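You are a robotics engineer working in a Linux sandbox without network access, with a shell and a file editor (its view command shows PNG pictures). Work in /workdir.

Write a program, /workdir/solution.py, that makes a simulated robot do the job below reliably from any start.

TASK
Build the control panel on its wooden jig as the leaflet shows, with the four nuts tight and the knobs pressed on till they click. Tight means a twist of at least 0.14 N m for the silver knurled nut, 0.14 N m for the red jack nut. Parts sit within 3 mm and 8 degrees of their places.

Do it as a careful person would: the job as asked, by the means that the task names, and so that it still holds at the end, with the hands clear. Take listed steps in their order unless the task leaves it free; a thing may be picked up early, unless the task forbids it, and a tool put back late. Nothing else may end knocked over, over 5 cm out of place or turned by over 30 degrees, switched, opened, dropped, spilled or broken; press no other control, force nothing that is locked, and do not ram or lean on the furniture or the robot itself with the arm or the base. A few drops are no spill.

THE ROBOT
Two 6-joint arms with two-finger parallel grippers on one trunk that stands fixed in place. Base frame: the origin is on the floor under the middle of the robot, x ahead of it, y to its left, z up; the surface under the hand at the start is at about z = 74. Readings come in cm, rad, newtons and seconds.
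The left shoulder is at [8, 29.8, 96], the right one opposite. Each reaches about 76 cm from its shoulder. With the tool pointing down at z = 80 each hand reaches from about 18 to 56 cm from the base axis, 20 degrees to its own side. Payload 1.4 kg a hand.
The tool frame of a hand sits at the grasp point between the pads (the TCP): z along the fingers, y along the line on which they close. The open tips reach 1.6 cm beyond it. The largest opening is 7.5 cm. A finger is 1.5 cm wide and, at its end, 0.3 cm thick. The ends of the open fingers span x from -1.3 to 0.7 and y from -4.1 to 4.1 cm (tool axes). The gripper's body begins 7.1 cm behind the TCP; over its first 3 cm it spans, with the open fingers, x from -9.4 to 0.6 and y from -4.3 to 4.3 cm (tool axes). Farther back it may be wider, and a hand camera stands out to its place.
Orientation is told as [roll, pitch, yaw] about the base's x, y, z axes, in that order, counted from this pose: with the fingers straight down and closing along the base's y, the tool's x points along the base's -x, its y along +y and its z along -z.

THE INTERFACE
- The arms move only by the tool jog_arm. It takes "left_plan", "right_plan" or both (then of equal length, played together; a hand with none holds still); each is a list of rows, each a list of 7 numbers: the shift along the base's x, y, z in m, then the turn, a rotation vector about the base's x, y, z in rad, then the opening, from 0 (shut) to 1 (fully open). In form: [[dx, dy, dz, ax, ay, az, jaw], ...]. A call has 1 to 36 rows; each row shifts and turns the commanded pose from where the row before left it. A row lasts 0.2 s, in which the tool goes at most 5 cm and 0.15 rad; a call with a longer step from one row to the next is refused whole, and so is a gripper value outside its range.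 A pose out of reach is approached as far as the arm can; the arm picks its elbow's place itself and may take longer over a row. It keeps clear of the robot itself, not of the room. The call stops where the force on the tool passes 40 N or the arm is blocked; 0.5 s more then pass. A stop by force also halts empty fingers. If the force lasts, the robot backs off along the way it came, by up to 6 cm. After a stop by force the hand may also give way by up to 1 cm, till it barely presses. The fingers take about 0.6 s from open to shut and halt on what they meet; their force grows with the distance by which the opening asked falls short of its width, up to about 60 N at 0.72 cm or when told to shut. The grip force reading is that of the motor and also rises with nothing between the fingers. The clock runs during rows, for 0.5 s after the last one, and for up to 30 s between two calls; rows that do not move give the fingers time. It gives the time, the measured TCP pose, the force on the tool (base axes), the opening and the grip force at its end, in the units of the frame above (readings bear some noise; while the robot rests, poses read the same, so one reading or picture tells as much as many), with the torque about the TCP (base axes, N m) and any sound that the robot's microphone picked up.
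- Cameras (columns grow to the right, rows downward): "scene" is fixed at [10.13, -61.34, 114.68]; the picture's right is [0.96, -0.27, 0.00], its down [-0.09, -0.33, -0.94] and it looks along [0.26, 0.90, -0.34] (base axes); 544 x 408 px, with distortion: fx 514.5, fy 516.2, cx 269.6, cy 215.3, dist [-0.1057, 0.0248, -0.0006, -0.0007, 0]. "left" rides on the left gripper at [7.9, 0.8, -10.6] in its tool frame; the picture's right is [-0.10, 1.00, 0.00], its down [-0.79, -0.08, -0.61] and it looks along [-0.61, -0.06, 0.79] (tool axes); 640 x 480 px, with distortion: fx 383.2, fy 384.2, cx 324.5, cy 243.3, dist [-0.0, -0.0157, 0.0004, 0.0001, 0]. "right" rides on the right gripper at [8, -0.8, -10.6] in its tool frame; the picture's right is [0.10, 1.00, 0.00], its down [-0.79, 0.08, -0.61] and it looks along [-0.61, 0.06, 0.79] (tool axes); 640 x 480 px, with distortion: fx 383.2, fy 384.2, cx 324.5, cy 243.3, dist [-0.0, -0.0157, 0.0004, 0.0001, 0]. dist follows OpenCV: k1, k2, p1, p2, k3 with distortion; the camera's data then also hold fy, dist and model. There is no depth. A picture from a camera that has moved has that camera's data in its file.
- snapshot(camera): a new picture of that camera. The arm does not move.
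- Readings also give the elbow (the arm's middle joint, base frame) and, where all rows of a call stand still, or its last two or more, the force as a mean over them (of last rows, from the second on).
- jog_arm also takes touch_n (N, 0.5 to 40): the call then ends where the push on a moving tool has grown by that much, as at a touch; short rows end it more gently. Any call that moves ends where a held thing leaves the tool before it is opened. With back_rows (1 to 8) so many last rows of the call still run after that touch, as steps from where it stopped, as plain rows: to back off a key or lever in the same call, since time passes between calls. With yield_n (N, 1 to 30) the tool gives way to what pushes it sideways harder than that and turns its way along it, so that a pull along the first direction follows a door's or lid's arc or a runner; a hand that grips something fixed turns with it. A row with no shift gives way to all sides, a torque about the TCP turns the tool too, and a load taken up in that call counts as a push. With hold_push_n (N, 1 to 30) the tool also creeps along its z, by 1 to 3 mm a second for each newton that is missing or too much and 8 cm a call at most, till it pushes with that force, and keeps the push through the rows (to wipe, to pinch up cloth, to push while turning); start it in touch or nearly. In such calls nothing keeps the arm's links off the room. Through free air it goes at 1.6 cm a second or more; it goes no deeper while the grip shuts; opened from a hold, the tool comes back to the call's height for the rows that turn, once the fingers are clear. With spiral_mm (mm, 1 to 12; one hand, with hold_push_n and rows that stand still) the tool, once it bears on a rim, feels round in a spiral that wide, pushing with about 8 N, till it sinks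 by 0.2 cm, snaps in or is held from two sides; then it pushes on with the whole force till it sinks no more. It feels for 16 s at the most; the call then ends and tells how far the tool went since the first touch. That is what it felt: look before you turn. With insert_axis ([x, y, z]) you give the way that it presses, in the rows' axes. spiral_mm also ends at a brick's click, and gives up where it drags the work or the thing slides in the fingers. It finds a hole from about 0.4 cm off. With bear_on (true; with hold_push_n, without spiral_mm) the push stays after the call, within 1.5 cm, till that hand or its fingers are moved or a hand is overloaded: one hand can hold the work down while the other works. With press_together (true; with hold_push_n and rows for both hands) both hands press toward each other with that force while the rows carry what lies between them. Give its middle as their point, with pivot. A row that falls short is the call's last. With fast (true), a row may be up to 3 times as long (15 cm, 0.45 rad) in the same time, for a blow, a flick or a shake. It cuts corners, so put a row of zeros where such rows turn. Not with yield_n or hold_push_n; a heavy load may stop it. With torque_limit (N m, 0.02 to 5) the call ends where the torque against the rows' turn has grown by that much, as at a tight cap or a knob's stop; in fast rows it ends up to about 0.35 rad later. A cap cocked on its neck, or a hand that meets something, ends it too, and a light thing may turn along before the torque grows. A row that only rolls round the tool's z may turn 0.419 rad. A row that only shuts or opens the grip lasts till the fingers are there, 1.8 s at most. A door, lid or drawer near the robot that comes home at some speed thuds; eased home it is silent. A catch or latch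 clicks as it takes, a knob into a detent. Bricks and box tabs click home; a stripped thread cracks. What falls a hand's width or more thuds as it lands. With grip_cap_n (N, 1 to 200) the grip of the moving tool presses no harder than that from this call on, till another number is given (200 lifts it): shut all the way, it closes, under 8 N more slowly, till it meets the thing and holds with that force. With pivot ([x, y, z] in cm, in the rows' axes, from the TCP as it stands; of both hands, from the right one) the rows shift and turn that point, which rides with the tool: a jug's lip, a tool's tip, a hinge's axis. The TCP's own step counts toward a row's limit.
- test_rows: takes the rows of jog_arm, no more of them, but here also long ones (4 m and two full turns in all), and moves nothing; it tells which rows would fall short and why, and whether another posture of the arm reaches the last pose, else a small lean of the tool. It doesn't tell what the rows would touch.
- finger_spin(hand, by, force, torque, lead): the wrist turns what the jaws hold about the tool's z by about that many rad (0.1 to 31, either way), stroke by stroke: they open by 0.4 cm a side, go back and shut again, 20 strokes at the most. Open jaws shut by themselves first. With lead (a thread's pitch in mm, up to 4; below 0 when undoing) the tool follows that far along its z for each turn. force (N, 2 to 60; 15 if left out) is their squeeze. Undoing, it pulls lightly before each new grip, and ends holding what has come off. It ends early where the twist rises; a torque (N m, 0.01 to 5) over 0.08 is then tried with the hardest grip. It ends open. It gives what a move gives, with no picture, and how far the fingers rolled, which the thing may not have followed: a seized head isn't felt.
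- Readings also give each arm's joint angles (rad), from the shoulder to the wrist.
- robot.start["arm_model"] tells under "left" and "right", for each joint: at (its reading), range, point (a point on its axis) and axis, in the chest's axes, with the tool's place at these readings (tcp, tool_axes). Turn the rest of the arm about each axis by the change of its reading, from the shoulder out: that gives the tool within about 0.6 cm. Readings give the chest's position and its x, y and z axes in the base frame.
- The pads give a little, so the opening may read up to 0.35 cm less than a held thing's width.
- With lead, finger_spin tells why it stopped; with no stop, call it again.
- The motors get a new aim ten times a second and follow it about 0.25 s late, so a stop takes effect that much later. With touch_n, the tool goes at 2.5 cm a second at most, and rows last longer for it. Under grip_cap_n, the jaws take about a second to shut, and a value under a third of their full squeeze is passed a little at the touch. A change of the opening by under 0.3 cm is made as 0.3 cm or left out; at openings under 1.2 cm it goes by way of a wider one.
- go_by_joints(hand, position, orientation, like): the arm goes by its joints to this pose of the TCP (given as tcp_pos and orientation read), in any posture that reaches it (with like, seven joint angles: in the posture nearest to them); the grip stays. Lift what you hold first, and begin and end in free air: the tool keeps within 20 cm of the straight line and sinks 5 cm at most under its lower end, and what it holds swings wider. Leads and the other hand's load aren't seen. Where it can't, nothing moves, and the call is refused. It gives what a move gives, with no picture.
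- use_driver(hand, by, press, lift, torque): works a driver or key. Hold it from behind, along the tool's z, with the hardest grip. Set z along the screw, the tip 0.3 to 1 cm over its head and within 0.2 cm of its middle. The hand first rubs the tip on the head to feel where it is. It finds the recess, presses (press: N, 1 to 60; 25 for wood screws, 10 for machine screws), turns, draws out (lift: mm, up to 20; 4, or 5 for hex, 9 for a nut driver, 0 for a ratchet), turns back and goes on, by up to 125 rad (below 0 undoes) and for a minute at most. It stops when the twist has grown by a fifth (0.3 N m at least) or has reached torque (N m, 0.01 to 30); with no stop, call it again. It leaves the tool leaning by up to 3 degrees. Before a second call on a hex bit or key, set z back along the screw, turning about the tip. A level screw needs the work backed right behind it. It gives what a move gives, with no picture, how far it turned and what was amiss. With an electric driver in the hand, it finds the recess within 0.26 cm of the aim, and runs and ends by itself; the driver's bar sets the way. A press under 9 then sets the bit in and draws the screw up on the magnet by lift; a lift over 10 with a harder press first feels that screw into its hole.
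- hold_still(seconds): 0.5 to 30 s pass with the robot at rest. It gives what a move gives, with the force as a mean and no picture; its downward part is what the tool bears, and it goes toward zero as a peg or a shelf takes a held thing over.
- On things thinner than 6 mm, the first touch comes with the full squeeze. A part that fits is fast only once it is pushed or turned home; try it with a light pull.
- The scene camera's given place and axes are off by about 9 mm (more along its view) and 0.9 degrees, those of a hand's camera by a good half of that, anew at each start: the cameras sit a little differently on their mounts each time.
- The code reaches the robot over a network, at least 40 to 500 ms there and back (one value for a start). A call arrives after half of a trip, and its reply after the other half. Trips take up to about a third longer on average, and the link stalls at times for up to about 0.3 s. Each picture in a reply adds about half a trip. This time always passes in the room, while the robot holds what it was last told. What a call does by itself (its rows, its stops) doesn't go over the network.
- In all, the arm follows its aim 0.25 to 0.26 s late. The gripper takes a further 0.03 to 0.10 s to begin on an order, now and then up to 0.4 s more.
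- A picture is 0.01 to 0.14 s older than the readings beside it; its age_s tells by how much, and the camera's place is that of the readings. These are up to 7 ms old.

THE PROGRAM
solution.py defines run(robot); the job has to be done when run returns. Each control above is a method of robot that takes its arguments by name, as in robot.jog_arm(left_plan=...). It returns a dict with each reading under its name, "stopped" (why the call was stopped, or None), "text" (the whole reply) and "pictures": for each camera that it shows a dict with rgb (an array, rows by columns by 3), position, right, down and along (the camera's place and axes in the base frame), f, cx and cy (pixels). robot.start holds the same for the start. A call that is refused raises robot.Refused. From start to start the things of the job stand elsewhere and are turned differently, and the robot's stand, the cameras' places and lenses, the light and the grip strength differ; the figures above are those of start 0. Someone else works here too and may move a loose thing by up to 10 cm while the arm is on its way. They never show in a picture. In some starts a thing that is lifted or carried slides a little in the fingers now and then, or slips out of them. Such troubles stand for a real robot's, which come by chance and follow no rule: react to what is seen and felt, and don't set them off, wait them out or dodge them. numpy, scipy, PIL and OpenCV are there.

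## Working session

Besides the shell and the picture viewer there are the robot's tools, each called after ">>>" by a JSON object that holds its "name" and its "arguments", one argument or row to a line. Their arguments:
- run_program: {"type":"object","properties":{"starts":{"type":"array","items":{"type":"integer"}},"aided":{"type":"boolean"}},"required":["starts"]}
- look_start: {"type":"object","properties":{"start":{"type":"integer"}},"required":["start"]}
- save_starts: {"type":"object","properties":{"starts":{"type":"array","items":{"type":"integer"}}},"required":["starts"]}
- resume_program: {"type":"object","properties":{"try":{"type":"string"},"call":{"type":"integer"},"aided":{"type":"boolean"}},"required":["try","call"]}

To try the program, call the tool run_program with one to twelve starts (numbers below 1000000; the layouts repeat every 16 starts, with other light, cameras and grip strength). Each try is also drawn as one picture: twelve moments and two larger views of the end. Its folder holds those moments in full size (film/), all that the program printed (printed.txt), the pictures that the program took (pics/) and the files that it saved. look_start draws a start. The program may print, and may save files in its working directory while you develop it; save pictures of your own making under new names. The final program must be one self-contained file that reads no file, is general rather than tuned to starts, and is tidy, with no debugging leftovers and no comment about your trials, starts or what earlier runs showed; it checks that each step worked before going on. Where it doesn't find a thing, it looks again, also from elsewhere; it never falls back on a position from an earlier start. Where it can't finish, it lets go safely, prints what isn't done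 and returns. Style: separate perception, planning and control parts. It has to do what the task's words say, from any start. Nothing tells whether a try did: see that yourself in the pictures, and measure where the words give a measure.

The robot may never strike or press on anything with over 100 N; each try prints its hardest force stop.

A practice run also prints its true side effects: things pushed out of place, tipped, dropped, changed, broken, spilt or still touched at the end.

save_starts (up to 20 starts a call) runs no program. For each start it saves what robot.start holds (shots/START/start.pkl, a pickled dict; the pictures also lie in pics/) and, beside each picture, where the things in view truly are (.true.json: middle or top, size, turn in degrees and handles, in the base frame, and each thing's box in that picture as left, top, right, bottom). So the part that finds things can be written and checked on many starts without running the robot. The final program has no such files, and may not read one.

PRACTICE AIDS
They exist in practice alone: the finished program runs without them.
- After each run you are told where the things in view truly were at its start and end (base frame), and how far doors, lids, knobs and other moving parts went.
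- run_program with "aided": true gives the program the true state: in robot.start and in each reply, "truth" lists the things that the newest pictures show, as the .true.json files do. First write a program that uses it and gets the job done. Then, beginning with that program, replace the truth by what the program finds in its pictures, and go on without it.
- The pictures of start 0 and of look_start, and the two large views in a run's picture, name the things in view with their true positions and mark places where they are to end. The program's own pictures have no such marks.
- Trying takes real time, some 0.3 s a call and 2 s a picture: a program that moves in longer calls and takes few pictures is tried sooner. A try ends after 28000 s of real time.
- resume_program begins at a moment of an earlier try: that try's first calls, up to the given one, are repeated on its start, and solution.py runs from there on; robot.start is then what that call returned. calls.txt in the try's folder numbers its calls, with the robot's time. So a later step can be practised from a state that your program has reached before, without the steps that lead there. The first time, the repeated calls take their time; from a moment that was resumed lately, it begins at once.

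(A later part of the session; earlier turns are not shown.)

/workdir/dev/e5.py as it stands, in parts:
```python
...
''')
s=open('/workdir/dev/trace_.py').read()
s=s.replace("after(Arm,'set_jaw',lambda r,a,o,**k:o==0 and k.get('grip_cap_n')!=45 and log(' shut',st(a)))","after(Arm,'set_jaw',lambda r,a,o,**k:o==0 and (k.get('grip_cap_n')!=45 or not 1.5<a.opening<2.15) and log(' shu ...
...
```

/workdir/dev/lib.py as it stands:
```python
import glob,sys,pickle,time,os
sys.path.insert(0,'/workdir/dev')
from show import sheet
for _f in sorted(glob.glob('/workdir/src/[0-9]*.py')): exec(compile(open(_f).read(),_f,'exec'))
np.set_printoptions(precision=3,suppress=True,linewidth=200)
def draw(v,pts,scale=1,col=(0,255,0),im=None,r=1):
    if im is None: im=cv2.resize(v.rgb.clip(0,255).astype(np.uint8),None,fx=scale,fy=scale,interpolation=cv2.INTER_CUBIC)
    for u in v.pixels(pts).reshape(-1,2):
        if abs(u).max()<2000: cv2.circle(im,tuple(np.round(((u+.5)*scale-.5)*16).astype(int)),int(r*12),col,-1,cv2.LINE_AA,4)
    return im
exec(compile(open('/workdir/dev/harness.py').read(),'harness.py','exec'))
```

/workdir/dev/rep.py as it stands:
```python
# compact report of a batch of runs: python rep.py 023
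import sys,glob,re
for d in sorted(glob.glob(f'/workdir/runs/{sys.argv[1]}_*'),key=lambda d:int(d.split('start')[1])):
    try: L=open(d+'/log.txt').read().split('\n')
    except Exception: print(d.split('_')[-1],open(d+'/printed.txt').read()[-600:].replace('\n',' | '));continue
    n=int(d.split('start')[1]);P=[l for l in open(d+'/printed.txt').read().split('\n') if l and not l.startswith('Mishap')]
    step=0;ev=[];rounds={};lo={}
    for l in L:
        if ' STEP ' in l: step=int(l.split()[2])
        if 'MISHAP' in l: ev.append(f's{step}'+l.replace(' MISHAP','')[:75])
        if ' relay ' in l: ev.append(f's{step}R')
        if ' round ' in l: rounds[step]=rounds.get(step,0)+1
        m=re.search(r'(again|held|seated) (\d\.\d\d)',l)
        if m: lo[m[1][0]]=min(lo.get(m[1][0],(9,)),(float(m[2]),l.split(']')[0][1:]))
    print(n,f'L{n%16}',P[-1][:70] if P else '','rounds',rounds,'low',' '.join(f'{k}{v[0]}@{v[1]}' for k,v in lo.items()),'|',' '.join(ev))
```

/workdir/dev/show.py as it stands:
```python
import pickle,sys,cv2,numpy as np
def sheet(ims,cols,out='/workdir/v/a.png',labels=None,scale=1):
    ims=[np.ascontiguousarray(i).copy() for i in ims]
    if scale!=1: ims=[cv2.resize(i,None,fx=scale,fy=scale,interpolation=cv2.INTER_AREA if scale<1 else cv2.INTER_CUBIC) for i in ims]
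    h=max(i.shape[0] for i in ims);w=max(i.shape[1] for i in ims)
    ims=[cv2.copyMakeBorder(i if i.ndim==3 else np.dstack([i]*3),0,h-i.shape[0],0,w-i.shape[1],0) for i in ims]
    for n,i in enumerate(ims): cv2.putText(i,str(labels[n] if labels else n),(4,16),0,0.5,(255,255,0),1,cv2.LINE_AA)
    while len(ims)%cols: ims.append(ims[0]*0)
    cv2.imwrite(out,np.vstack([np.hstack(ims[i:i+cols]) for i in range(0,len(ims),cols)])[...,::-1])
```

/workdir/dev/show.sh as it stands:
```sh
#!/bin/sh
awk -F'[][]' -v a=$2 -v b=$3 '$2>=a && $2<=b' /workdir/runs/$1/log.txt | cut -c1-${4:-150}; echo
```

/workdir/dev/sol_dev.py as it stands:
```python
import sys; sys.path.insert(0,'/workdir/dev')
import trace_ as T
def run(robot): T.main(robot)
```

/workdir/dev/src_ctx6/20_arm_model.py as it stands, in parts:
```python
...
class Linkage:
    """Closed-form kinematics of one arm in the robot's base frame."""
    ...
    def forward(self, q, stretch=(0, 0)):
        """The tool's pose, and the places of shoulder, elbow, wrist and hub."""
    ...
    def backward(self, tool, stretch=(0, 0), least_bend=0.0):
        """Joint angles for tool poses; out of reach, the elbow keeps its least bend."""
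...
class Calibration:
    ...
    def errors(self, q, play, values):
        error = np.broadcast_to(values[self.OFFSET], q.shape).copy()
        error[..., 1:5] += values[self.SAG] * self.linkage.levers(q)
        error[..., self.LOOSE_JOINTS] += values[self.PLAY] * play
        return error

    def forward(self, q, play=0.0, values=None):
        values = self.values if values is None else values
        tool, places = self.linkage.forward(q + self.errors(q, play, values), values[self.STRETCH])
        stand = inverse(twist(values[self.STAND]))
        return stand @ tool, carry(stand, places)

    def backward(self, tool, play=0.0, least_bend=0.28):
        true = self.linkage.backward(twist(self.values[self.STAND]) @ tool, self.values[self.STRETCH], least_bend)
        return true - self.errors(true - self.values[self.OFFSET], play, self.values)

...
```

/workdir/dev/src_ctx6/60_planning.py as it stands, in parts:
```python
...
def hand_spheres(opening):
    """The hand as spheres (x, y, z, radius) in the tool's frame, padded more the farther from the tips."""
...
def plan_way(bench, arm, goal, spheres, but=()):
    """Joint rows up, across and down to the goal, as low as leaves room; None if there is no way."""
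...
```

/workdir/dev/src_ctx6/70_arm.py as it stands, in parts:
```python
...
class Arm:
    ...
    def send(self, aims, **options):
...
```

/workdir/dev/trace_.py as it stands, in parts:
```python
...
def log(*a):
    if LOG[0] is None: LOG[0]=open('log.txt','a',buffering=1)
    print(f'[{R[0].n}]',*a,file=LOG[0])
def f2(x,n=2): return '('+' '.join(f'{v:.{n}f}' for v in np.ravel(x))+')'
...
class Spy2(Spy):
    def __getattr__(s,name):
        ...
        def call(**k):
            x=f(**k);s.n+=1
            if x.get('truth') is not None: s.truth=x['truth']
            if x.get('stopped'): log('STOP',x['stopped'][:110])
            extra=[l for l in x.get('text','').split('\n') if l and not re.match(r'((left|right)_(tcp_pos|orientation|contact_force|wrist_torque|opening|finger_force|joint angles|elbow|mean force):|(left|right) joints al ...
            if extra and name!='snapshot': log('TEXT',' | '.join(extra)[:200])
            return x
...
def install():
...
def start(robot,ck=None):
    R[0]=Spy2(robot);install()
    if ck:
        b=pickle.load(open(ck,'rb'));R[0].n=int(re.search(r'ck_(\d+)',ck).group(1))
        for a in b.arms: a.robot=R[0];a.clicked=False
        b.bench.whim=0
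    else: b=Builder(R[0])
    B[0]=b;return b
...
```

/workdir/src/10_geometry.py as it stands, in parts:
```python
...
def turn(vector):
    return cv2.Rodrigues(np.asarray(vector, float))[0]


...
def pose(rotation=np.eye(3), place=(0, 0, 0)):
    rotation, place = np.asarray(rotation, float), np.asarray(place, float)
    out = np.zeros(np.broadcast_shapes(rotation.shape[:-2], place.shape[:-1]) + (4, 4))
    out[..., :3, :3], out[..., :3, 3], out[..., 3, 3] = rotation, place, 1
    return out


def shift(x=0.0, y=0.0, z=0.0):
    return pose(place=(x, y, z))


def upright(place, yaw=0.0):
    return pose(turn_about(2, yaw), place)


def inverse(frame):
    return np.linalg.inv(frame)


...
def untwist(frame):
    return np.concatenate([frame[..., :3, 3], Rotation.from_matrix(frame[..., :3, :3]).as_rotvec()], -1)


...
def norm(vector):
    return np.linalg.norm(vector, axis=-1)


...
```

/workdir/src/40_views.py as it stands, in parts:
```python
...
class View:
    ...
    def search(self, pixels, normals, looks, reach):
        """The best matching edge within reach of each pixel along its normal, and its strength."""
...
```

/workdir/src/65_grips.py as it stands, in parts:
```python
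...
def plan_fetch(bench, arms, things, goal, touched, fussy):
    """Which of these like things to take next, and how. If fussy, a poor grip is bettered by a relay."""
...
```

>>> {"name": "resume_program", "arguments": {
  "try": "036_start310",
  "call": 96
}}

```text
start 310: the program ran to its end; ended at 246 s after 14 calls; force stops 1, the hardest at 46 N; side effects: none; picture: runs/038_start310/film.png
truly, at the start (base frame, cm): large volume potentiometer middle [59.1, 9.5, 75.8], turned 139.0 degrees; large volume potentiometer middle [35.9, 20.3, 75.8], turned -171.0 degrees; blue tone potentiometer middle [60.1, -4.4, 75.8], turned -53.0 degrees; black jack socket middle [48.3, 12.0, 75.0], turned 140.0 degrees; tapered control panel middle [37.0, 0.0, 75.1], turned -90.0 degrees; silver knurled nut middle [42.0, -9.6, 74.4], turned -102.0 degrees; silver knurled nut middle [33.1, -4.0, 74.4], turned 34.0 degrees; silver knurled nut middle [41.5, -21.7, 74.4], turned -137.0 degrees; red jack nut middle [53.5, 8.6, 74.4], turned -150.0 degrees; black skirted knob middle [54.3, -4.3, 74.9], turned -75.0 degrees; black skirted knob middle [40.8, -14.9, 74.9], turned 73.0 degrees; black skirted knob middle [56.4, -13.5, 74.9], turned -35.0 degrees; steel pole piece middle [42.0, -28.0, 75.8], turned -90.0 degrees; steel pole piece middle [46.0, -28.0, 75.8], turned -90.0 degrees; steel pole piece middle [42.0, -32.0, 75.8], turned -90.0 degrees; steel pole piece middle [46.0, -32.0, 75.8], turned -90.0 degrees
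truly, at the end (base frame, cm): large volume potentiometer middle [59.1, 11.2, 75.8], turned 133.0 degrees; large volume potentiometer middle [48.5, 6.6, 77.7], turned -90.0 degrees; blue tone potentiometer middle [60.1, -4.4, 75.8], turned -53.0 degrees; black jack socket middle [48.3, 12.0, 75.0], turned 140.0 degrees; tapered control panel middle [37.0, 0.0, 75.1], turned -90.0 degrees; silver knurled nut middle [42.0, -9.6, 74.4], turned -102.0 degrees; silver knurled nut middle [33.1, -4.0, 74.4], turned 34.0 degrees; silver knurled nut middle [41.5, -21.7, 74.4], turned -137.0 degrees; red jack nut middle [53.5, 8.6, 74.4], turned -150.0 degrees; black skirted knob middle [54.3, -4.3, 74.9], turned -75.0 degrees; black skirted knob middle [40.8, -14.9, 74.9], turned 73.0 degrees; black skirted knob middle [56.4, -13.5, 74.9], turned -35.0 degrees; leaflet middle [77.1, -1.2, 87.3], turned -87.0 degrees; green pickup base middle [36.3, -45.5, 76.2], turned -90.0 degrees; steel pole piece middle [42.0, -32.0, 75.8], turned -90.0 degrees; steel pole piece middle [42.0, -28.0, 75.8], turned -90.0 degrees
all (0.54 1.37 0.37 1.27 1.78 -1.91) (-27 15 -2) (-0.12 -0.41 -0.03) (-0.005 -0.019 0.019 -0.018 -0.005 -0.019)
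back STOP stopped in row 1 (left hand): the force on the tool passed its limit at 46 N (the readings (0.56 1.35 0.50 1.19 1.96 -1.89) (-22 15 -5) (0.05 0.04 -0.03)
a (0.52 1.07 0.82 1.05 1.72 -1.90) (-4 2 1) (-0.04 0.01 -0.02) (-0.000 0.008 0.024 0.006 0.015 -0.012)
b (0.52 1.17 0.72 1.09 1.74 -1.93) (-2 1 0) (-0.01 0.01 -0.01) (-0.000 0.014 0.012 0.015 0.018 -0.012)
back (0.52 1.05 0.89 1.04 1.74 -1.40) (3 -2 -0) (0.01 0.00 0.02) (-0.005 0.020 0.003 0.026 0.000 -0.012)
a (0.52 1.08 0.83 1.07 1.72 -1.91) (3 -2 -0) (0.00 0.01 0.02) (-0.000 0.015 0.018 0.015 0.017 -0.013)
b (0.52 1.18 0.70 1.11 1.74 -1.93) (-3 2 -0) (-0.02 0.01 0.01) (0.001 0.016 0.015 0.016 0.020 -0.011)
back (0.52 1.06 0.89 1.04 1.75 -1.39) (2 -1 -0) (0.04 0.01 -0.02) (-0.006 0.017 0.007 0.024 -0.003 -0.014)
a (0.51 1.09 0.82 1.08 1.72 -1.91) (-2 1 0) (0.00 -0.03 0.00) (0.000 0.012 0.025 0.008 0.018 -0.011)
36 (0.52 1.08 0.86 1.05 1.74 -1.93) (3 -1 -0) (0.01 0.04 -0.01) (0.000 0.012 0.022 0.010 0.018 -0.010)
37 (0.52 1.13 0.78 1.08 1.74 -1.93) (-4 2 0) (0.00 0.00 0.03) (0.001 0.013 0.020 0.012 0.020 -0.010)
38 (0.53 1.18 0.70 1.10 1.74 -1.93) (-2 2 1) (-0.04 0.01 -0.01) (0.000 0.015 0.015 0.016 0.021 -0.010)
```

```bash
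cd /workdir; cat runs/038_start310/log.txt | cut -c1-250 | head; cat > solution.py <<'E'
import sys; sys.path.insert(0,'/workdir/dev')
from trace_ import *
def run(robot):
    b=start(robot,'/workdir/runs/036_start310/ck_96.pkl')
    things=[t for t in b.bench.loose if t.kind.name==VOLUME.name]
    th,plan=plan_fetch(b.bench,b.arms,things,upright(POCKETS[1]),[b.bench.jig],True)
    arm=plan.arm;arm.jaw=plan.grips.opening
    print('ck',f2(arm.q,3),f2(arm.linkage.backward(arm.aim),3),f2(arm.lag,3))
    arm.state.update(robot.start);print('now',f2(arm.q,3))
    goal=shift(*plan.way_out)@th.frame@plan.grip
    way=plan_way(b.bench,arm,goal,hand_spheres(plan.grips.opening))
    aims=arm.linkage.forward(way+arm.lag)[0]
    for k in range(0,36,4):
        arm.send(aims[k:k+4]);print(k,f2(way[k+3]),f2(arm.q-way[k+3],3),f2((arm.told-arm.aim)[:3,3]),f2(arm.force,0))
E
```

```text
[99] STOP stopped in row 1 (left hand): the force on the tool passed its limit at 46 N (the readings are from after the 
[99] TEXT stops so far: 1, the hardest at 46 N
[99] MISHAP stopped in row 1 (left hand): the force on the tool passed its limit at 46 N (the readings are from after the stop); the commanded pose is now the measured one
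[100] TEXT stops so far: 1, the hardest at 46 N
[101] TEXT stops so far: 1, the hardest at 46 N
[102] TEXT stops so far: 1, the hardest at 46 N
[103] TEXT stops so far: 1, the hardest at 46 N
[104] TEXT stops so far: 1, the hardest at 46 N
[105] TEXT stops so far: 1, the hardest at 46 N
[106] TEXT stops so far: 1, the hardest at 46 N
```

>>> {"name": "resume_program", "arguments": {
  "try": "036_start310",
  "call": 96
}}

```text
start 310: the program ran to its end; ended at 230 s after 9 calls; force stops 0; side effects: none; picture: runs/039_start310/film.png
truly, at the start (base frame, cm): large volume potentiometer middle [59.1, 9.5, 75.8], turned 139.0 degrees; large volume potentiometer middle [35.9, 20.3, 75.8], turned -171.0 degrees; blue tone potentiometer middle [60.1, -4.4, 75.8], turned -53.0 degrees; black jack socket middle [48.3, 12.0, 75.0], turned 140.0 degrees; tapered control panel middle [37.0, 0.0, 75.1], turned -90.0 degrees; silver knurled nut middle [42.0, -9.6, 74.4], turned -102.0 degrees; silver knurled nut middle [33.1, -4.0, 74.4], turned 34.0 degrees; silver knurled nut middle [41.5, -21.7, 74.4], turned -137.0 degrees; red jack nut middle [53.5, 8.6, 74.4], turned -150.0 degrees; black skirted knob middle [54.3, -4.3, 74.9], turned -75.0 degrees; black skirted knob middle [40.8, -14.9, 74.9], turned 73.0 degrees; black skirted knob middle [56.4, -13.5, 74.9], turned -35.0 degrees; steel pole piece middle [42.0, -28.0, 75.8], turned -90.0 degrees; steel pole piece middle [46.0, -28.0, 75.8], turned -90.0 degrees; steel pole piece middle [42.0, -32.0, 75.8], turned -90.0 degrees; steel pole piece middle [46.0, -32.0, 75.8], turned -90.0 degrees
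truly, at the end (base frame, cm): large volume potentiometer middle [59.1, 9.5, 75.8], turned 139.0 degrees; large volume potentiometer middle [48.5, 6.6, 77.7], turned -90.0 degrees; blue tone potentiometer middle [60.1, -4.4, 75.8], turned -53.0 degrees; black jack socket middle [48.3, 12.0, 75.0], turned 140.0 degrees; tapered control panel middle [37.0, 0.0, 75.1], turned -90.0 degrees; silver knurled nut middle [42.0, -9.6, 74.4], turned -102.0 degrees; silver knurled nut middle [33.1, -4.0, 74.4], turned 34.0 degrees; silver knurled nut middle [41.5, -21.7, 74.4], turned -137.0 degrees; red jack nut middle [53.5, 8.6, 74.4], turned -150.0 degrees; black skirted knob middle [54.3, -4.3, 74.9], turned -75.0 degrees; black skirted knob middle [40.8, -14.9, 74.9], turned 73.0 degrees; black skirted knob middle [56.4, -13.5, 74.9], turned -35.0 degrees; leaflet middle [77.1, -1.2, 87.3], turned -87.0 degrees; green pickup base middle [36.3, -45.5, 76.2], turned -90.0 degrees; steel pole piece middle [42.0, -32.0, 75.8], turned -90.0 degrees; steel pole piece middle [42.0, -28.0, 75.8], turned -90.0 degrees
ck (0.482 1.002 0.995 0.983 1.628 0.675) (0.488 1.023 0.967 1.013 1.656 0.674) (0.004 0.025 -0.027 0.028 0.027 -0.002)
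now (0.482 1.003 0.993 0.984 1.628 0.675)
0 (0.49 0.99 0.96 1.03 1.63 0.64) (-0.002 0.001 -0.006 0.007 0.002 0.001) (0.17 -0.23 0.62) (1 -1 0)
4 (0.49 1.00 0.95 1.03 1.64 0.50) (-0.001 0.014 -0.032 0.027 -0.000 0.007) (0.18 -0.36 0.65) (-1 1 -1)
8 (0.49 1.00 0.94 1.04 1.65 0.24) (-0.002 0.016 -0.032 0.032 -0.002 0.003) (0.07 -0.29 0.55) (4 -2 -0)
12 (0.50 1.02 0.92 1.04 1.67 -0.18) (-0.002 0.042 -0.087 0.073 -0.005 0.002) (0.15 -0.32 0.61) (3 -2 -1)
16 (0.50 1.04 0.90 1.04 1.69 -0.69) (-0.001 0.068 -0.138 0.113 -0.002 0.005) (0.14 -0.31 0.58) (2 -1 0)
20 (0.51 1.05 0.88 1.05 1.71 -1.19) (0.004 0.086 -0.178 0.142 0.008 0.015) (0.10 -0.39 0.64) (-2 1 -0)
24 (0.52 1.07 0.87 1.05 1.73 -1.57) (0.008 0.106 -0.214 0.168 0.026 0.023) (0.10 -0.32 0.62) (-3 1 0)
28 (0.52 1.07 0.86 1.06 1.74 -1.80) (0.009 0.107 -0.213 0.169 0.027 0.026) (0.03 -0.28 0.51) (-2 2 0)
32 (0.52 1.08 0.85 1.06 1.74 -1.91) (0.011 0.109 -0.215 0.170 0.034 0.020) (0.06 -0.27 0.50) (-3 3 -0)
```

```bash
cd /workdir; python - <<'E'
s=open('dev/trace_.py').read()
s=s.replace("|time|chest|truth|stopped)","|time|chest|truth|stopped|stops so far)")
s=s.replace("""            if x.get('stopped'): log('STOP'""","""            if name=='jog_arm':
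                side='left' if 'left_plan' in k else 'right'
                pickle.dump((s.n,side,np.array(k[side+'_plan']),{a:b for a,b in k.items() if 'plan' not in a},{a:b for a,b in x.items() if a.startswith(side)},x.get('stopped'),'out of reach' in x['text']),open('moves.pkl','ab'))
            if x.get('stopped'): log('STOP'""")
s=s.replace("    R[0]=Spy2(robot);install()","    R[0]=Spy2(robot);install();pickle.dump({a:b for a,b in robot.start.items() if a not in ('pictures','truth')},open('moves.pkl','wb'))")
open('dev/trace_.py','w').write(s)
E
cp dev/sol_dev.py solution.py
```

```text
(no output)
```

>>> {"name": "run_program", "arguments": {
  "starts": [310,200,288,333],
  "aided": true
}}

```text
start 310: the program ran to its end; ended at 1422 s after 736 calls; force stops 0; side effects: none; picture: runs/040_start310/film.png
truly, at the start (base frame, cm): large volume potentiometer middle [59.1, 9.5, 75.8], turned 139.0 degrees; large volume potentiometer middle [35.9, 20.3, 75.8], turned -171.0 degrees; blue tone potentiometer middle [60.1, -4.4, 75.8], turned -53.0 degrees; black jack socket middle [48.3, 12.0, 75.0], turned 140.0 degrees; tapered control panel middle [37.0, 0.0, 75.1], turned -90.0 degrees; silver knurled nut middle [42.0, -9.6, 74.4], turned -102.0 degrees; silver knurled nut middle [33.1, -4.0, 74.4], turned 34.0 degrees; silver knurled nut middle [41.5, -21.7, 74.4], turned -137.0 degrees; red jack nut middle [53.5, 8.6, 74.4], turned -150.0 degrees; black skirted knob middle [54.3, -4.3, 74.9], turned -75.0 degrees; black skirted knob middle [40.8, -14.9, 74.9], turned 73.0 degrees; black skirted knob middle [56.4, -13.5, 74.9], turned -35.0 degrees; steel pole piece middle [42.0, -28.0, 75.8], turned -90.0 degrees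; steel pole piece middle [46.0, -28.0, 75.8], turned -90.0 degrees; steel pole piece middle [42.0, -32.0, 75.8], turned -90.0 degrees; steel pole piece middle [46.0, -32.0, 75.8], turned -90.0 degrees
truly, at the end (base frame, cm): large volume potentiometer middle [48.5, 2.2, 77.7], turned -92.0 degrees; large volume potentiometer middle [48.4, 6.6, 77.7], turned -92.0 degrees; blue tone potentiometer middle [48.4, -2.2, 77.7], turned -92.0 degrees; black jack socket middle [48.4, -6.6, 76.9], turned -93.0 degrees; tapered control panel middle [49.0, -0.1, 77.4], turned -90.0 degrees; silver knurled nut middle [49.0, 6.6, 77.9], turned -125.0 degrees; silver knurled nut middle [49.0, 2.2, 77.9], turned 18.0 degrees; silver knurled nut middle [49.0, -2.2, 77.9], turned -100.0 degrees; red jack nut middle [49.1, -6.6, 77.9], turned 169.0 degrees; black skirted knob middle [49.0, -2.2, 79.4], turned -45.0 degrees; black skirted knob middle [49.0, 6.6, 79.4], turned 93.0 degrees; black skirted knob middle [49.0, 2.2, 79.4], turned -15.0 degrees; green pickup base middle [36.3, -45.5, 76.2], turned -90.0 degrees; steel pole piece middle [42.0, -32.0, 75.8], turned -90.0 degrees; steel pole piece middle [42.0, -28.0, 75.8], turned -90.0 degrees; steel pole piece middle [46.0, -32.0, 75.8], turned -90.0 degrees
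done 736

start 200: the program ran to its end; ended at 1642 s after 713 calls; force stops 0; side effects: none; picture: runs/040_start200/film.png
truly, at the start (base frame, cm): large volume potentiometer middle [43.5, 8.6, 75.8], turned 128.0 degrees; large volume potentiometer middle [51.1, 0.6, 75.8], turned -91.0 degrees; blue tone potentiometer middle [51.4, -8.5, 75.8], turned 172.0 degrees; black jack socket middle [35.6, 3.1, 75.0], turned -85.0 degrees; tapered control panel middle [28.5, -9.0, 74.8], turned -82.0 degrees; silver knurled nut middle [39.7, -20.5, 74.4], turned -70.0 degrees; silver knurled nut middle [56.8, -20.6, 74.4], turned 145.0 degrees; silver knurled nut middle [32.1, -31.2, 74.4], turned 98.0 degrees; red jack nut middle [35.6, -14.0, 74.4], turned 154.0 degrees; black skirted knob middle [37.8, -8.2, 74.9], turned -171.0 degrees; black skirted knob middle [57.3, -13.9, 74.9], turned 172.0 degrees; black skirted knob middle [48.0, -27.3, 74.9], turned 163.0 degrees; steel pole piece middle [37.0, -33.0, 75.8], turned -90.0 degrees; steel pole piece middle [41.0, -33.0, 75.8], turned -90.0 degrees; steel pole piece middle [45.0, -33.0, 75.8], turned -90.0 degrees; steel pole piece middle [37.0, -37.0, 75.8], turned -90.0 degrees
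truly, at the end (base frame, cm): large volume potentiometer middle [43.4, 1.6, 77.7], turned -92.0 degrees; large volume potentiometer middle [43.4, -2.8, 77.7], turned -93.0 degrees; blue tone potentiometer middle [43.5, -7.2, 77.7], turned -93.0 degrees; black jack socket middle [43.3, -11.6, 76.9], turned -93.0 degrees; tapered control panel middle [44.0, -5.1, 77.4], turned -90.0 degrees; silver knurled nut middle [43.9, 1.6, 77.9], turned -31.0 degrees; silver knurled nut middle [44.0, -2.9, 77.9], turned -177.0 degrees; silver knurled nut middle [44.0, -7.3, 77.9], turned 161.0 degrees; red jack nut middle [44.0, -11.7, 77.9], turned -174.0 degrees; black skirted knob middle [44.0, -7.3, 79.4], turned -141.0 degrees; black skirted knob middle [44.0, -2.9, 79.4], turned -167.0 degrees; green pickup base middle [31.3, -50.5, 76.2], turned -90.0 degrees; steel pole piece middle [37.0, -37.0, 75.8], turned -90.0 degrees; steel pole piece middle [37.0, -33.0, 75.8], turned -90.0 degrees; steel pole piece middle [41.0, -37.0, 75.8], turned -90.0 degrees; steel pole piece middle [41.0, -33.0, 75.8], turned -90.0 degrees
Mishap: stopped in row 5 (right hand): the held thing left the tool; the commanded pose is now the measured one
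done 713

start 288: the program ran to its end; ended at 1720 s after 734 calls; force stops 0; side effects: none; picture: runs/040_start288/film.png
truly, at the start (base frame, cm): large volume potentiometer middle [27.7, 30.6, 75.8], turned -83.0 degrees; large volume potentiometer middle [32.5, 23.9, 75.8], turned -105.0 degrees; blue tone potentiometer middle [38.4, 29.6, 75.8], turned 72.0 degrees; black jack socket middle [41.3, 18.3, 75.0], turned 94.0 degrees; tapered control panel middle [25.3, 2.1, 74.8], turned -86.0 degrees; silver knurled nut middle [44.8, 7.8, 74.4], turned -10.0 degrees; silver knurled nut middle [32.4, -7.6, 74.4], turned -179.0 degrees; silver knurled nut middle [19.3, -3.0, 74.4], turned 29.0 degrees; red jack nut middle [42.7, -10.7, 74.4], turned -178.0 degrees; black skirted knob middle [44.6, 12.7, 74.9], turned 166.0 degrees; black skirted knob middle [23.5, 23.9, 74.9], turned -32.0 degrees; black skirted knob middle [47.7, 26.2, 74.9], turned -9.0 degrees; steel pole piece middle [27.0, -18.0, 75.8], turned -90.0 degrees; steel pole piece middle [31.0, -18.0, 75.8], turned -90.0 degrees; steel pole piece middle [35.0, -18.0, 75.8], turned -90.0 degrees; steel pole piece middle [27.0, -22.0, 75.8], turned -90.0 degrees
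truly, at the end (base frame, cm): large volume potentiometer middle [33.4, 12.2, 77.7], turned -91.0 degrees; blue tone potentiometer middle [33.5, 7.8, 77.7], turned -92.0 degrees; black jack socket middle [33.4, 3.4, 76.9], turned -93.0 degrees; tapered control panel middle [34.0, 9.9, 77.4], turned -89.0 degrees; red jack nut middle [34.0, 3.4, 77.9], turned -138.0 degrees; black skirted knob middle [33.9, 16.6, 79.4], turned 156.0 degrees; black skirted knob middle [34.0, 12.2, 79.4], turned 7.0 degrees; black skirted knob middle [34.0, 7.8, 79.4], turned 31.0 degrees; green pickup base middle [21.3, -35.5, 76.2], turned -90.0 degrees; grey bar magnet middle [27.5, -51.5, 74.4], turned -90.0 degrees; grey bar magnet middle [22.5, -51.5, 74.4], turned -90.0 degrees; wound coil middle [34.0, -52.0, 74.7], turned -90.0 degrees; short spreader middle [36.0, 55.8, 76.4], turned 0.0 degrees; wound coil middle [40.0, -52.0, 74.7], turned -90.0 degrees; red pickup cover middle [44.0, -35.5, 75.4], turned -90.0 degrees; steel pole piece middle [27.0, -22.0, 75.8], turned -90.0 degrees
Mishap: the plate can't be reached
Mishap: stopped in row 14 (right hand): the held thing left the tool; the commanded pose is now the measured one
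done 734

start 333: the program ran to its end; ended at 1375 s after 723 calls; force stops 0; side effects: none; picture: runs/040_start333/film.png
truly, at the start (base frame, cm): large volume potentiometer middle [33.1, 21.5, 75.8], turned 35.0 degrees; large volume potentiometer middle [54.9, 4.4, 75.8], turned -112.0 degrees; blue tone potentiometer middle [59.7, -1.2, 75.8], turned 114.0 degrees; black jack socket middle [63.5, 10.5, 75.0], turned 139.0 degrees; tapered control panel middle [36.1, 6.5, 75.1], turned -94.0 degrees; silver knurled nut middle [43.0, 3.9, 74.4], turned -21.0 degrees; silver knurled nut middle [49.2, -14.2, 74.4], turned -3.0 degrees; silver knurled nut middle [45.1, -8.2, 74.4], turned 15.0 degrees; red jack nut middle [55.8, 13.5, 74.4], turned 47.0 degrees; black skirted knob middle [52.5, 18.5, 74.9], turned 94.0 degrees; black skirted knob middle [52.7, 23.5, 74.9], turned 26.0 degrees; black skirted knob middle [62.9, -10.3, 74.9], turned 72.0 degrees; green pickup base middle [36.3, -40.5, 76.2], turned -90.0 degrees; grey bar magnet middle [37.5, -56.5, 74.4], turned -90.0 degrees; steel pole piece middle [42.0, -27.0, 75.8], turned -90.0 degrees; grey bar magnet middle [42.5, -56.5, 74.4], turned -90.0 degrees
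truly, at the end (base frame, cm): large volume potentiometer middle [48.3, 11.6, 77.7], turned -92.0 degrees; large volume potentiometer middle [48.4, 7.2, 77.7], turned -92.0 degrees; blue tone potentiometer middle [48.4, 2.8, 77.7], turned -91.0 degrees; black jack socket middle [48.4, -1.6, 76.9], turned -92.0 degrees; tapered control panel middle [49.0, 4.9, 77.4], turned -89.0 degrees; silver knurled nut middle [49.0, 2.8, 77.9], turned -39.0 degrees; red jack nut middle [49.1, -1.6, 77.9], turned 40.0 degrees; black skirted knob middle [48.9, 11.6, 79.4], turned 84.0 degrees; black skirted knob middle [49.0, 7.2, 79.4], turned 6.0 degrees; black skirted knob middle [49.0, 2.8, 79.4], turned 93.0 degrees; green pickup base middle [36.3, -40.5, 76.2], turned -90.0 degrees; grey bar magnet middle [37.5, -56.5, 74.4], turned -90.0 degrees; steel pole piece middle [42.0, -27.0, 75.8], turned -90.0 degrees; grey bar magnet middle [42.5, -56.5, 74.4], turned -90.0 degrees; short spreader middle [51.0, 50.8, 76.4], turned 0.0 degrees; steel pole piece middle [42.0, -23.0, 75.8], turned -90.0 degrees
done 723
```

```bash
cd /workdir; python dev/rep.py 040; cat > dev/t2.py <<'E'
from lib import *
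def load(d):
    f=open(d+'/moves.pkl','rb');S=pickle.load(f);M=[]
    while True:
        try: M.append(pickle.load(f))
        except EOFError: return S,M
def told(r,side): return pose(Rotation.from_euler('xyz',r[side+'_orientation']).as_matrix()@np.diag([-1.,1,-1]),r[side+'_tcp_pos'])
if __name__=='__main__':
  S,M=load(sys.argv[1]);side=sys.argv[2];L=Linkage(side,S['chest position']);aim=told(S,side);q0=L.backward(aim)
  for n,s,rows,opt,r,stopped,short in M:
    if s!=side: continue
    for row in rows: aim=pose(turn(row[3:6])@aim[:3,:3],aim[:3,3]+100*row[:3])
    T=told(r,side);q=L.backward(T)
    if stopped or short: print(n,'STOP' if stopped else 'short');aim=T;q0=q;continue
    if abs(q-q0).max()>.15 and int(sys.argv[3])<n<int(sys.argv[4]): print(n,np.round(q,2),np.round(1000*(L.backward(aim)-q)).astype(int),''.join('+' if x>0 else '-' for x in (L.backward(aim)-L.backward(pose(turn(-rows[-1,3:6])@aim[:3,:3],aim[:3,3]-100*rows[-1,:3])))),np.round((aim-T)[:3,3],1))
    q0=q
E
cd dev; python t2.py ../runs/040_start310 left 0 200
```

```text
200 L8 done 713 rounds {} low a0.7@100 h0.64@474 s0.18@169 | s4R s4[165] stopped in row 5 (right hand): the held thing left the tool; the comm s4R
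288 L0 done 734 rounds {} low a0.78@667 h0.62@259 s0.19@158 | s4[153] the plate can't be reached s4R s4[195] stopped in row 14 (right hand): the held thing left the tool; the com s4R s7R
310 L6 done 736 rounds {} low a0.69@100 h0.56@340 s0.67@440 | s1R s3R s8R
333 L13 done 723 rounds {9: 2} low a0.7@425 h0.74@232 s0.8@423 | s2R s3R s7R
1 [-0.44  0.04  1.87  1.24  1.57 -0.44] [ 1 -1  0  0 -3  1] --+-+- [ 0.  -0.1  0. ]
3 [0.29 0.02 1.89 1.23 1.56 0.29] [ 0 -4  1  4  5  4] +-+--+ [-0.1  0.1  0.1]
5 [0.65 0.08 1.81 1.21 1.6  0.65] [ 1  0  1 -1  4  4] ++--++ [ 0.  0. -0.]
7 [0.79 0.33 1.5  1.2  1.68 0.79] [ 1  3 -8  7  0  0] ++--++ [-0.  -0.   0.1]
10 [ 0.28  1.05  0.73  1.35  0.99 -1.83] [ 0  1 -4 90  0 -3] -+-+-- [-1.9  0.6  0. ]
12 [ 0.39  0.53  1.76  0.48  1.03 -0.88] [-1 -3 -2  1  0  2] ++-+-+ [0.1 0.  0.2]
14 [ 0.88  1.01  0.96  1.08  1.78 -1.68] [ 3 -2  3  1  5  1] ++-+-+ [-0.1 -0.   0.1]
16 [0.85 0.93 1.05 1.09 2.15 1.44] [ 0 -1  0  2  1  6] ++-+++ [0.  0.  0.1]
17 [0.85 0.95 1.   1.13 2.2  1.74] [-1  3 -8  9 -3  6] -+-+-- [0. 0. 0.]
19 [0.66 0.52 1.86 0.1  1.73 0.3 ] [-2 -6  6 -5 -5 -2] --+--- [-0.   0.   0.1]
21 [0.54 1.07 0.72 1.21 1.44 1.79] [ 0 -4 -1  5 -2  4] -+-++- [-0.1 -0.   0.2]
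23 [ 0.68  0.89  1.11  0.74  1.48 -0.15] [ 4  1 -1  5  6  0] ++-+-+ [-0.2 -0.  -0. ]
25 [0.79 0.69 1.56 0.49 2.12 1.06] [ 0 -5  2  0 -1  1] ++-+-- [0.  0.  0.2]
27 [-0.45  0.04  1.84  1.2   1.58 -0.41] [-2 -2 -1  3 -3  0] ---++- [-0.  -0.   0.1]
66 [0.75 0.79 1.21 1.23 1.56 0.07] [ 1 -2 -2  5 -1  1] ++-++- [-0.1  0.   0.2]
68 [0.56 1.02 0.75 1.28 1.57 0.06] [ 0  4 -9 11  3  2] -+-+++ [-0.   0.1  0.1]
70 [ 0.44  0.9   1.01  0.79  1.55 -0.05] [-1 -3  5  1  1  0] -+-+-- [-0.1  0.1 -0. ]
72 [ 0.37  1.05  0.73  1.23  1.79 -1.87] [ -2 -10  20 -12   3  -2] -+-++- [-0.   0.2  0. ]
74 [ 0.36  1.04  0.76  1.37  1.6  -0.31] [-2  7 -9 46  2 -1] -+-+-- [-0.9  0.4  0.1]
76 [ 0.46  0.53  1.66  1.08  1.58 -0.04] [ 0 -5  5 -1 -1  0] +-+--- [-0.1  0.   0.1]
78 [ 0.44  0.37  2.07  0.57  1.54 -0.78] [-1 -3  3 -2  2  1] --+--- [-0.   0.1  0. ]
80 [ 0.43  0.46  2.14  0.4   1.53 -0.78] [-1  3  2 -2 -3 -6] -++--- [-0.1  0.  -0.1]
85 [ 0.42  0.36  2.1   0.54  1.51 -0.79] [ 1 -4  4 -1  3  0] +--+++ [-0.   0.   0.1]
87 [0.47 0.97 1.05 0.93 1.59 0.66] [ 0 -1  7 -1 -1  3] ++-+++ [-0.1  0.1 -0.1]
98 [ 0.56  1.2   0.62  1.2   1.86 -1.86] [  1 -15  34 -21   4 -10] ++--+- [-0.1  0.  -0.1]
108 [0.41 0.87 1.42 0.97 1.47 0.38] [-1  3  2  1 -3  1] -++--+ [-0.1  0.  -0.1]
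116 [0.51 0.5  1.88 0.52 1.57 0.01] [ 2 -2  1 -1  3 -3] +-+-++ [ 0. -0.  0.]
118 [ 0.51  0.57  1.94  0.36  1.58 -0.  ] [ 0  6 -6  6  1 -1] +++-+- [-0.   0.  -0.1]
123 [0.51 0.49 1.9  0.5  1.58 0.  ] [-2  1 -2 -1 -3 -1] ---+-- [ 0.1 -0.  -0. ]
125 [0.6  1.07 0.86 0.96 1.58 0.09] [ 2  3 -4  7  3  4] ++-+++ [-0.1  0.  -0.1]
136 [-0.44  0.04  1.85  1.17  1.59 -0.41] [-7  5 -7  7 -4 -6] -+-+-+ [-0.1  0.1  0.1]
158 [0.32 0.74 1.51 0.78 1.51 1.73] [ 0  2 -3  5 -3 -2] ++-+-+ [-0. -0.  0.]
167 [ 0.97  1.06  0.91  1.11  1.6  -0.84] [  3   6 -12  11   7  -3] ++-++- [-0.  0.  0.]
168 [ 1.14  1.21  0.7   1.18  1.64 -1.46] [  1  -6  17 -10   4   0] ++--++ [-0.   0.1 -0.1]
170 [ 1.15  1.18  0.85  1.05  1.65 -1.45] [  2  -9  13 -12   9   3] +-+-++ [ 0.1 -0.   0.2]
176 [-0.47  0.02  1.91  1.1   1.56 -0.45] [-4  1 -5  5 -1 -2] -+-+-+ [-0.   0.1  0.1]
198 [ 0.84  0.68  1.56  0.68  1.46 -0.7 ] [ 0  4 -4  6 -1 -3] ++++-- [-0.   0.  -0.1]
313 STOP
319 STOP
325 STOP
426 STOP
432 STOP
436 STOP
```

```bash
cd /workdir/dev; cat > t3.py <<'E'
from t2 import *
import lib
sys.modules['__main__'].__dict__.update(lib.__dict__)
import trace_
for d in sorted(glob.glob(f'/workdir/runs/{sys.argv[1]}_*')):
  S,M=load(d);b=pickle.load(open(sorted(glob.glob(d+'/ck_*'),key=lambda s:int(s.split('ck_')[1][:-4]))[-1],'rb'))
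  for arm in b.arms:
    side=arm.side;L=Linkage(side,S['chest position']);aim=told(S,side);q0=L.backward(aim);top=0;res=[];seg=0
    print(d[-3:],side,'offset',arm.calibration.values[6:12])
    for n,s,rows,opt,r,stopped,short in M:
        if s!=side: continue
        for row in rows: aim=pose(turn(row[3:6])@aim[:3,:3],aim[:3,3]+100*row[:3])
        T=told(r,side);q=L.backward(T);top=max(top,q[3])
        if stopped or short:
            if len(res)>3: print('   seg to',n,len(res),np.round(np.median(res,0),3))
            res=[];aim=T;q0=q;continue
        e=L.backward(aim)-q;g=untwist(inverse(T)@aim)
        if abs(q-q0).max()>.15 and T[2,3]>80.5:
            res.append(np.r_[(aim-T)[:3,3],g[3:]])
            if norm(g[3:])>.025 or norm(g[:3])>.6: print('  ',n,np.round(q,2),np.round(1000*e).astype(int),np.round((aim-T)[:3,3],1),np.round(r[side+'_contact_force']),np.round(r[side+'_wrist_torque'],1),'true',np.round(q+arm.calibration.errors(q,0,arm.calibration.values),2)[3])
        q0=q
    if res: print('   seg end',len(res),np.round(np.median(res,0),3),'top',round(top,2))
E
python t3.py 040 | cut -c1-170
```

```text
200 left offset [-0.     0.006  0.007 -0.009 -0.012 -0.032]
   seg to 337 26 [ 0.016  0.018 -0.05  -0.001  0.002 -0.   ]
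   seg end 1 [ 0.049  0.002 -0.012  0.001 -0.002 -0.002] top 1.48
200 right offset [ 0.     0.01   0.014 -0.016 -0.002 -0.053]
   seg to 165 29 [-0.009  0.08  -0.037 -0.    -0.001  0.   ]
   seg to 439 20 [-0.047  0.015 -0.044  0.001  0.002 -0.001]
   seg end 8 [ 0.115 -0.014  0.035  0.006 -0.002  0.014] top 1.46
288 left offset [ 0.    -0.     0.009  0.06   0.018  0.077]
   seg to 354 62 [ 0.068  0.022  0.063  0.    -0.001 -0.002]
   seg to 562 4 [-0.009  0.019 -0.048 -0.001 -0.002 -0.003]
   seg end 9 [ 0.005  0.009  0.015  0.001  0.    -0.   ] top 1.39
288 right offset [-0.     0.006  0.001 -0.004 -0.043  0.009]
   seg to 195 22 [-0.05   0.012 -0.009 -0.     0.004  0.   ]
   seg to 646 12 [ 0.011 -0.007  0.026  0.002  0.    -0.002]
   seg end 1 [-0.062  0.042  0.052  0.    -0.001  0.002] top 1.47
310 left offset [ 0.     0.013 -0.015  0.101 -0.011 -0.023]
   10 [ 0.28  1.05  0.73  1.35  0.99 -1.83] [ 0  1 -4 90  0 -3] [-1.9  0.6  0. ] [-4.  1. -1.] [-0.1 -0.2 -0. ] true 1.45
   74 [ 0.36  1.04  0.76  1.37  1.6  -0.31] [-2  7 -9 46  2 -1] [-0.9  0.4  0.1] [-4.  1. -1.] [-0.1 -0.1 -0. ] true 1.47
   seg to 313 37 [-0.037  0.023  0.049 -0.     0.002 -0.   ]
   seg end 6 [-0.046  0.004  0.044 -0.    -0.004 -0.007] top 1.37
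310 right offset [ 0.     0.013 -0.004  0.029  0.001  0.036]
   seg to 535 31 [ 0.     0.029 -0.021 -0.    -0.001 -0.001]
   seg end 6 [-0.015 -0.035 -0.055 -0.    -0.001  0.006] top 1.49
333 left offset [ 0.     0.02   0.002  0.066 -0.008 -0.015]
   71 [ 0.47  1.07  0.67  1.41  1.58 -0.21] [ 3 -9 13 15  1  0] [-0.5  0.1  0.2] [-3.  1. -0.] [-0.  -0.1  0. ] true 1.47
   77 [0.18 1.07 0.7  1.41 1.57 0.02] [ 0 -9 16 77 -1  3] [-2.   0.4  0.6] [-4.  1. -2.] [-0.  -0.3  0. ] true 1.47
   seg to 310 39 [-0.112  0.032  0.002 -0.    -0.001  0.   ]
   seg to 407 4 [-0.018 -0.015 -0.161 -0.001 -0.002 -0.004]
   seg to 535 5 [ 0.024 -0.025 -0.003 -0.002 -0.     0.004]
   seg to 621 7 [ 0.016 -0.032 -0.038 -0.002  0.002 -0.001]
   seg end 5 [ 0.059  0.035 -0.082  0.002 -0.001  0.01 ] top 1.42
333 right offset [-0.    -0.005 -0.004 -0.041 -0.026  0.035]
   seg end 24 [-0.029  0.009 -0.016  0.    -0.    -0.   ] top 1.44
```

```bash
cd /workdir; dev/show.sh 040_start200 150 235 | grep -v seated; dev/show.sh 040_start288 150 265 | grep -v seated
```

```text
[154]   load z-0.70 (-0.01 -0.02 0.15)(-0 0 0) F(-1 -0 4) M-0.05 o1.89
[157] STEP 4 cpu 17
[157] relay plate (-14.6 -4.0 -1.5) right cost 1.3 yaw 9 tilt -7 out(0.0 0.0 4.5)
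[159]  again 0.98 (0.00 -0.02 -0.16) jig 1 err(0.1 -0.0 -0.1)0
[163]  down (0.01 -0.06 -0.13) F(-1 0 1) M0.03 o4.08
[164]  shut F(-0 -0 1) M-0.03 o3.29
[165] STOP stopped in row 5 (right hand): the held thing left the tool; the commanded pose is now the measured one
[165] MISHAP stopped in row 5 (right hand): the held thing left the tool; the commanded pose is now the measured one
[198] survey pla(-15 -4) sil(-3 -15) sil(14 -16) red(-7 -9) sil(-11 -26) kno(14 -9) kno(-5 -3) kno(5 -22)
[198] relay plate (-14.9 -4.1 -1.6) right cost 1.4 yaw 4 tilt -3 out(0.0 0.0 4.5)
[201]  again 0.97 (-0.02 -0.01 -0.15) jig 1 err(0.1 -0.0 -0.1)-0
[203]  down (0.01 0.01 -0.11) F(1 -0 1) M-0.03 o4.08
[204]  shut F(0 2 4) M0.02 o3.32
[206]  held 0.92/0.00 (-0.04 -0.02 -0.16)(0 1 0) jig 0 (0.01 -0.01 0.00) err(-0.0 -0.0 -0.1)0
[208]  held 0.92/0.00 (-0.01 0.00 -0.00)(-0 0 0) jig 0 (0.00 0.00 0.00) err(-0.0 -0.0 -0.0)0
[212]  down (-0.25 -0.09 0.47) F(-3 -0 6) M0.03 o3.32
[214] pick plate (-10.3 0.0 -1.3) right cost 1.1 yaw 90 tilt 0 out(0.0 0.0 4.5)
[216]  again 0.94 (-0.34 0.04 -0.09) jig 1 err(0.1 0.0 -0.1)0
[220]  down (0.10 0.02 -0.07) F(2 2 -1) M0.02 o4.81
[221]  shut F(-0 -1 0) M-0.04 o3.56
[223]  held 0.85/0.00 (-0.00 0.04 0.03)(1 1 -0) jig 1 (0.04 -0.08 -0.02) err(-0.0 0.0 -0.1)0
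[226]  held 0.82/0.00 (0.01 0.01 0.00)(-0 0 -0) jig 1 (-0.05 -0.00 -0.09) err(-0.0 0.0 -0.1)-0
[231]   load z2.50 (-0.03 -0.05 -0.10)(-0 0 0) F(2 1 -1) M0.00 o3.56
[233]  held 0.87/0.00 (0.00 0.03 0.00)(-0 0 -0) jig 1 (-0.07 0.05 -0.02) err(-0.1 0.0 -0.1)0

[150]   load z-0.70 (-0.01 -0.02 0.09)(0 0 0) F(-0 1 4) M0.01 o1.87
[153] STEP 4 cpu 17
[153] MISHAP the plate can't be reached
[185] survey pla(-8 -8) sil(12 -2) sil(-14 -13) sil(-1 -18) kno(12 3) kno(15 16) kno(-10 14) red(10 -21)
[185] relay plate (-7.8 -7.9 -1.5) right cost 1.8 yaw 4 tilt -7 out(0.0 0.0 4.5)
[187]  again 0.96 (0.09 0.04 -0.09) jig 1 err(0.1 0.0 -0.0)1
[191]  down (-0.03 -0.03 -0.04) F(-0 -1 2) M0.04 o4.10
[192]  shut F(-0 -0 0) M0.00 o3.30
[194]  held 0.85/0.00 (0.11 -0.01 -0.12)(0 -0 -0) jig 1 (0.05 0.03 -0.01) err(0.1 0.0 -0.1)1
[195] STOP stopped in row 14 (right hand): the held thing left the tool; the commanded pose is now the measured one
[195] MISHAP stopped in row 14 (right hand): the held thing left the tool; the commanded pose is now the measured one
[230] survey pla(8 -14) sil(-14 -13) sil(12 -2) sil(-1 -18) kno(12 3) kno(-10 14) kno(15 16) red(10 -21)
[230] relay plate (7.7 -13.8 -2.3) right cost 1.8 yaw -26 tilt -18 out(0.0 0.0 4.5)
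[233]  again 0.97 (0.14 0.03 0.17) jig 0 err(0.2 0.0 0.2)-0
[236]  down (-0.05 0.05 0.14) F(2 -1 4) M0.01 o4.10
[237]  shut F(2 -0 3) M-0.02 o3.30
[239]  held 0.93/0.00 (-0.08 -0.01 0.08)(0 -0 0) jig 0 (0.00 0.00 0.00) err(0.1 0.1 0.2)0
[241]  held 0.92/0.00 (0.00 0.00 0.01)(-0 0 -0) jig 0 (0.00 0.00 0.00) err(0.0 0.0 -0.0)0
[245]  down (-0.01 0.03 -0.03) F(-0 -2 1) M0.01 o3.30
[247] pick plate (-10.3 0.0 -1.3) right cost 1.8 yaw 90 tilt 10 out(0.0 0.0 4.5)
[249]  again 0.96 (0.01 0.01 -0.05) jig 1 err(0.0 0.0 -0.1)-0
[253]  down (-0.05 -0.04 -0.11) F(-1 0 1) M0.02 o4.80
[254]  shut F(0 -0 0) M-0.03 o3.55
[256]  held 0.80/0.00 (-0.01 0.07 0.00)(0 -0 -0) jig 1 (-0.00 0.01 0.00) err(-0.0 0.1 -0.2)-0
[259]  held 0.62/0.00 (0.01 -0.01 0.04)(0 0 -0) jig 1 (0.00 -0.05 -0.04) err(0.1 0.1 -0.1)-0
[264]   load z2.50 (0.00 -0.08 -0.02)(-0 -0 0) F(2 2 -1) M-0.01 o3.55
```

```bash
cd /workdir; python - <<'E'
import glob,re,collections
C=collections.Counter();D=collections.defaultdict(list)
for f in sorted(glob.glob('runs/0[2-4]*/log.txt')):
    if int(f[5:8])<22: continue
    cur=None
    for l in open(f):
        m=re.match(r'\[(\d+)\] (relay|pick) (\w+).*?(yaw \S+ tilt \S+)',l)
        if m: cur=(m[2],m[3]);info=m[4]
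        if ' shut ' in l and cur: C[cur]+=1;o=l.split()[-1]
        if 'MISHAP' in l and ('left the' in l) and cur: D[cur].append(f[5:].split('/')[0].replace('_start',':')+' '+l.split(']')[0][1:]+' r'+(re.search(r'row (\d+)',l) or [0,'-'])[1]+' '+o)
for k in C: print(k,C[k],len(D[k]),D[k])
E
```

```text
('pick', 'plate') 35 2 ['036:309 229 r5 o3.52', '036:309 231 r- o3.52']
('pick', 'volume') 75 2 ['024:112 109 r9 o2.26', '029:119 122 r5 o2.28']
('pick', 'tone') 35 0 []
('pick', 'jack') 37 0 []
('pick', 'silver') 111 3 ['024:119 560 r9 o1.63', '029:115 382 r3 o1.67', '029:119 413 r5 o1.63']
('pick', 'red') 31 0 []
('relay', 'volume') 7 0 []
('relay', 'tone') 8 0 []
('relay', 'jack') 12 0 []
('relay', 'silver') 12 0 []
('relay', 'plate') 32 5 ['024:115 351 r1 o0.00', '024:119 202 r25 o3.30', '029:119 243 r20 o3.30', '040:200 165 r5 o3.29', '040:288 195 r14 o3.30']
('relay', 'red') 5 0 []
```

```bash
cd /workdir/dev; cat d1.py d2.py; ls ../runs/*/survey.pkl | wc -l; ls ../runs/*/survey.pkl | cut -d/ -f3 | tr '\n' ' '
```

```text
from lib import *
KINDS['x']=Kind('x',(Solid(1.6,-1.8,1.8),))
def cases():
    for f in sorted(glob.glob('/workdir/runs/036_*/drop*.pkl')):
        D=pickle.load(open(f,'rb'));n=int(re.search(r'start(\d+)',f).group(1))
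        if not D['true']: continue
        D['at']=np.array(D['true']['centre'])-np.r_[jig_of(n),76.5];D['name']=f'{n}_{f[-5]}';D['n']=n
        yield D
if __name__=='__main__':
    ims=[]
    for D in cases():
        if D['true']['tilt']<3 or D['kind'] is PLATE: continue
        for v in map(unpack,D['views'][1:]):
            c=v.pixels(D['at'][None])[0]
            im=cv2.getRectSubPix(v.rgb,(96,96),tuple(c.astype(float))).clip(0,255).astype(np.uint8);im=cv2.resize(im,None,fx=1.65,fy=1.65,interpolation=cv2.INTER_CUBIC)
            cv2.putText(im,f"{D['name']} {D['true']['tilt']}",(2,12),0,.4,(255,255,0),1);ims.append(im)
    while len(ims)%8: ims.append(ims[0]*0)
    cv2.imwrite('/workdir/v/a.png',np.vstack([np.hstack(ims[i:i+8]) for i in range(0,len(ims),8)])[...,::-1]);print(len(ims))
from d1 import *
ims=[];out=[]
for D in cases():
    k=D['kind']
    if k is PLATE or (D['true']['tilt']<3 and D['at'][2]<-.5): continue
    views=[unpack(v) for v in D['views']];covers=[Thing(KINDS[n],f) for n,f in D['known'] if n!='x' or norm(f[:3,3]-D['at'])>1]
    ev,frame=measure_stray(k,D['at']+[.7,-.5,.3],views,covers)
    covers2=covers+([Thing(k,frame)] if frame is not None else [])
    fake=max((measure_stray(k,np.clip(D['at']+d,[-9,-12,-1],[9,12,1]),views,covers2) for d in ([4,0,0],[-4,0,0],[0,4,0],[0,-4,0])),key=lambda o:o[0])
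    if frame is None: print(D['name'],'none');continue
    print(D['name'],k.name[:3],D['true']['tilt'],'|',f'{ev:.1f} {deg(lean(frame)):.0f}',(carry(frame,k.middle)-D['at']).round(1),f'| fake {fake[0]:.1f}',fake[1] is not None and carry(fake[1],k.middle).round(0))
    v=views[-1];c=v.pixels(D['at'][None])[0];s=1.65
    im=draw(v,carry(frame,part_edges(k,frame,v.eye[:3,3],covers).points),s);im=cv2.getRectSubPix(im,(158,158),tuple((c*s).astype(float)))
    cv2.putText(im,f"{D['name']} {D['true']['tilt']}",(2,12),0,.4,(255,255,0),1);ims.append(im)
while len(ims)%8: ims.append(ims[0]*0)
cv2.imwrite('/workdir/v/a.png',np.vstack([np.hstack(ims[i:i+8]) for i in range(0,len(ims),8)])[...,::-1])
20
013_start13 013_start15 014_start11 014_start13 014_start2 014_start3 014_start4 014_start5 014_start6 014_start7 014_start8 017_start0 017_start10 017_start12 017_start14 017_start17 017_start19 017_start27 017_start31 017_start9 
```

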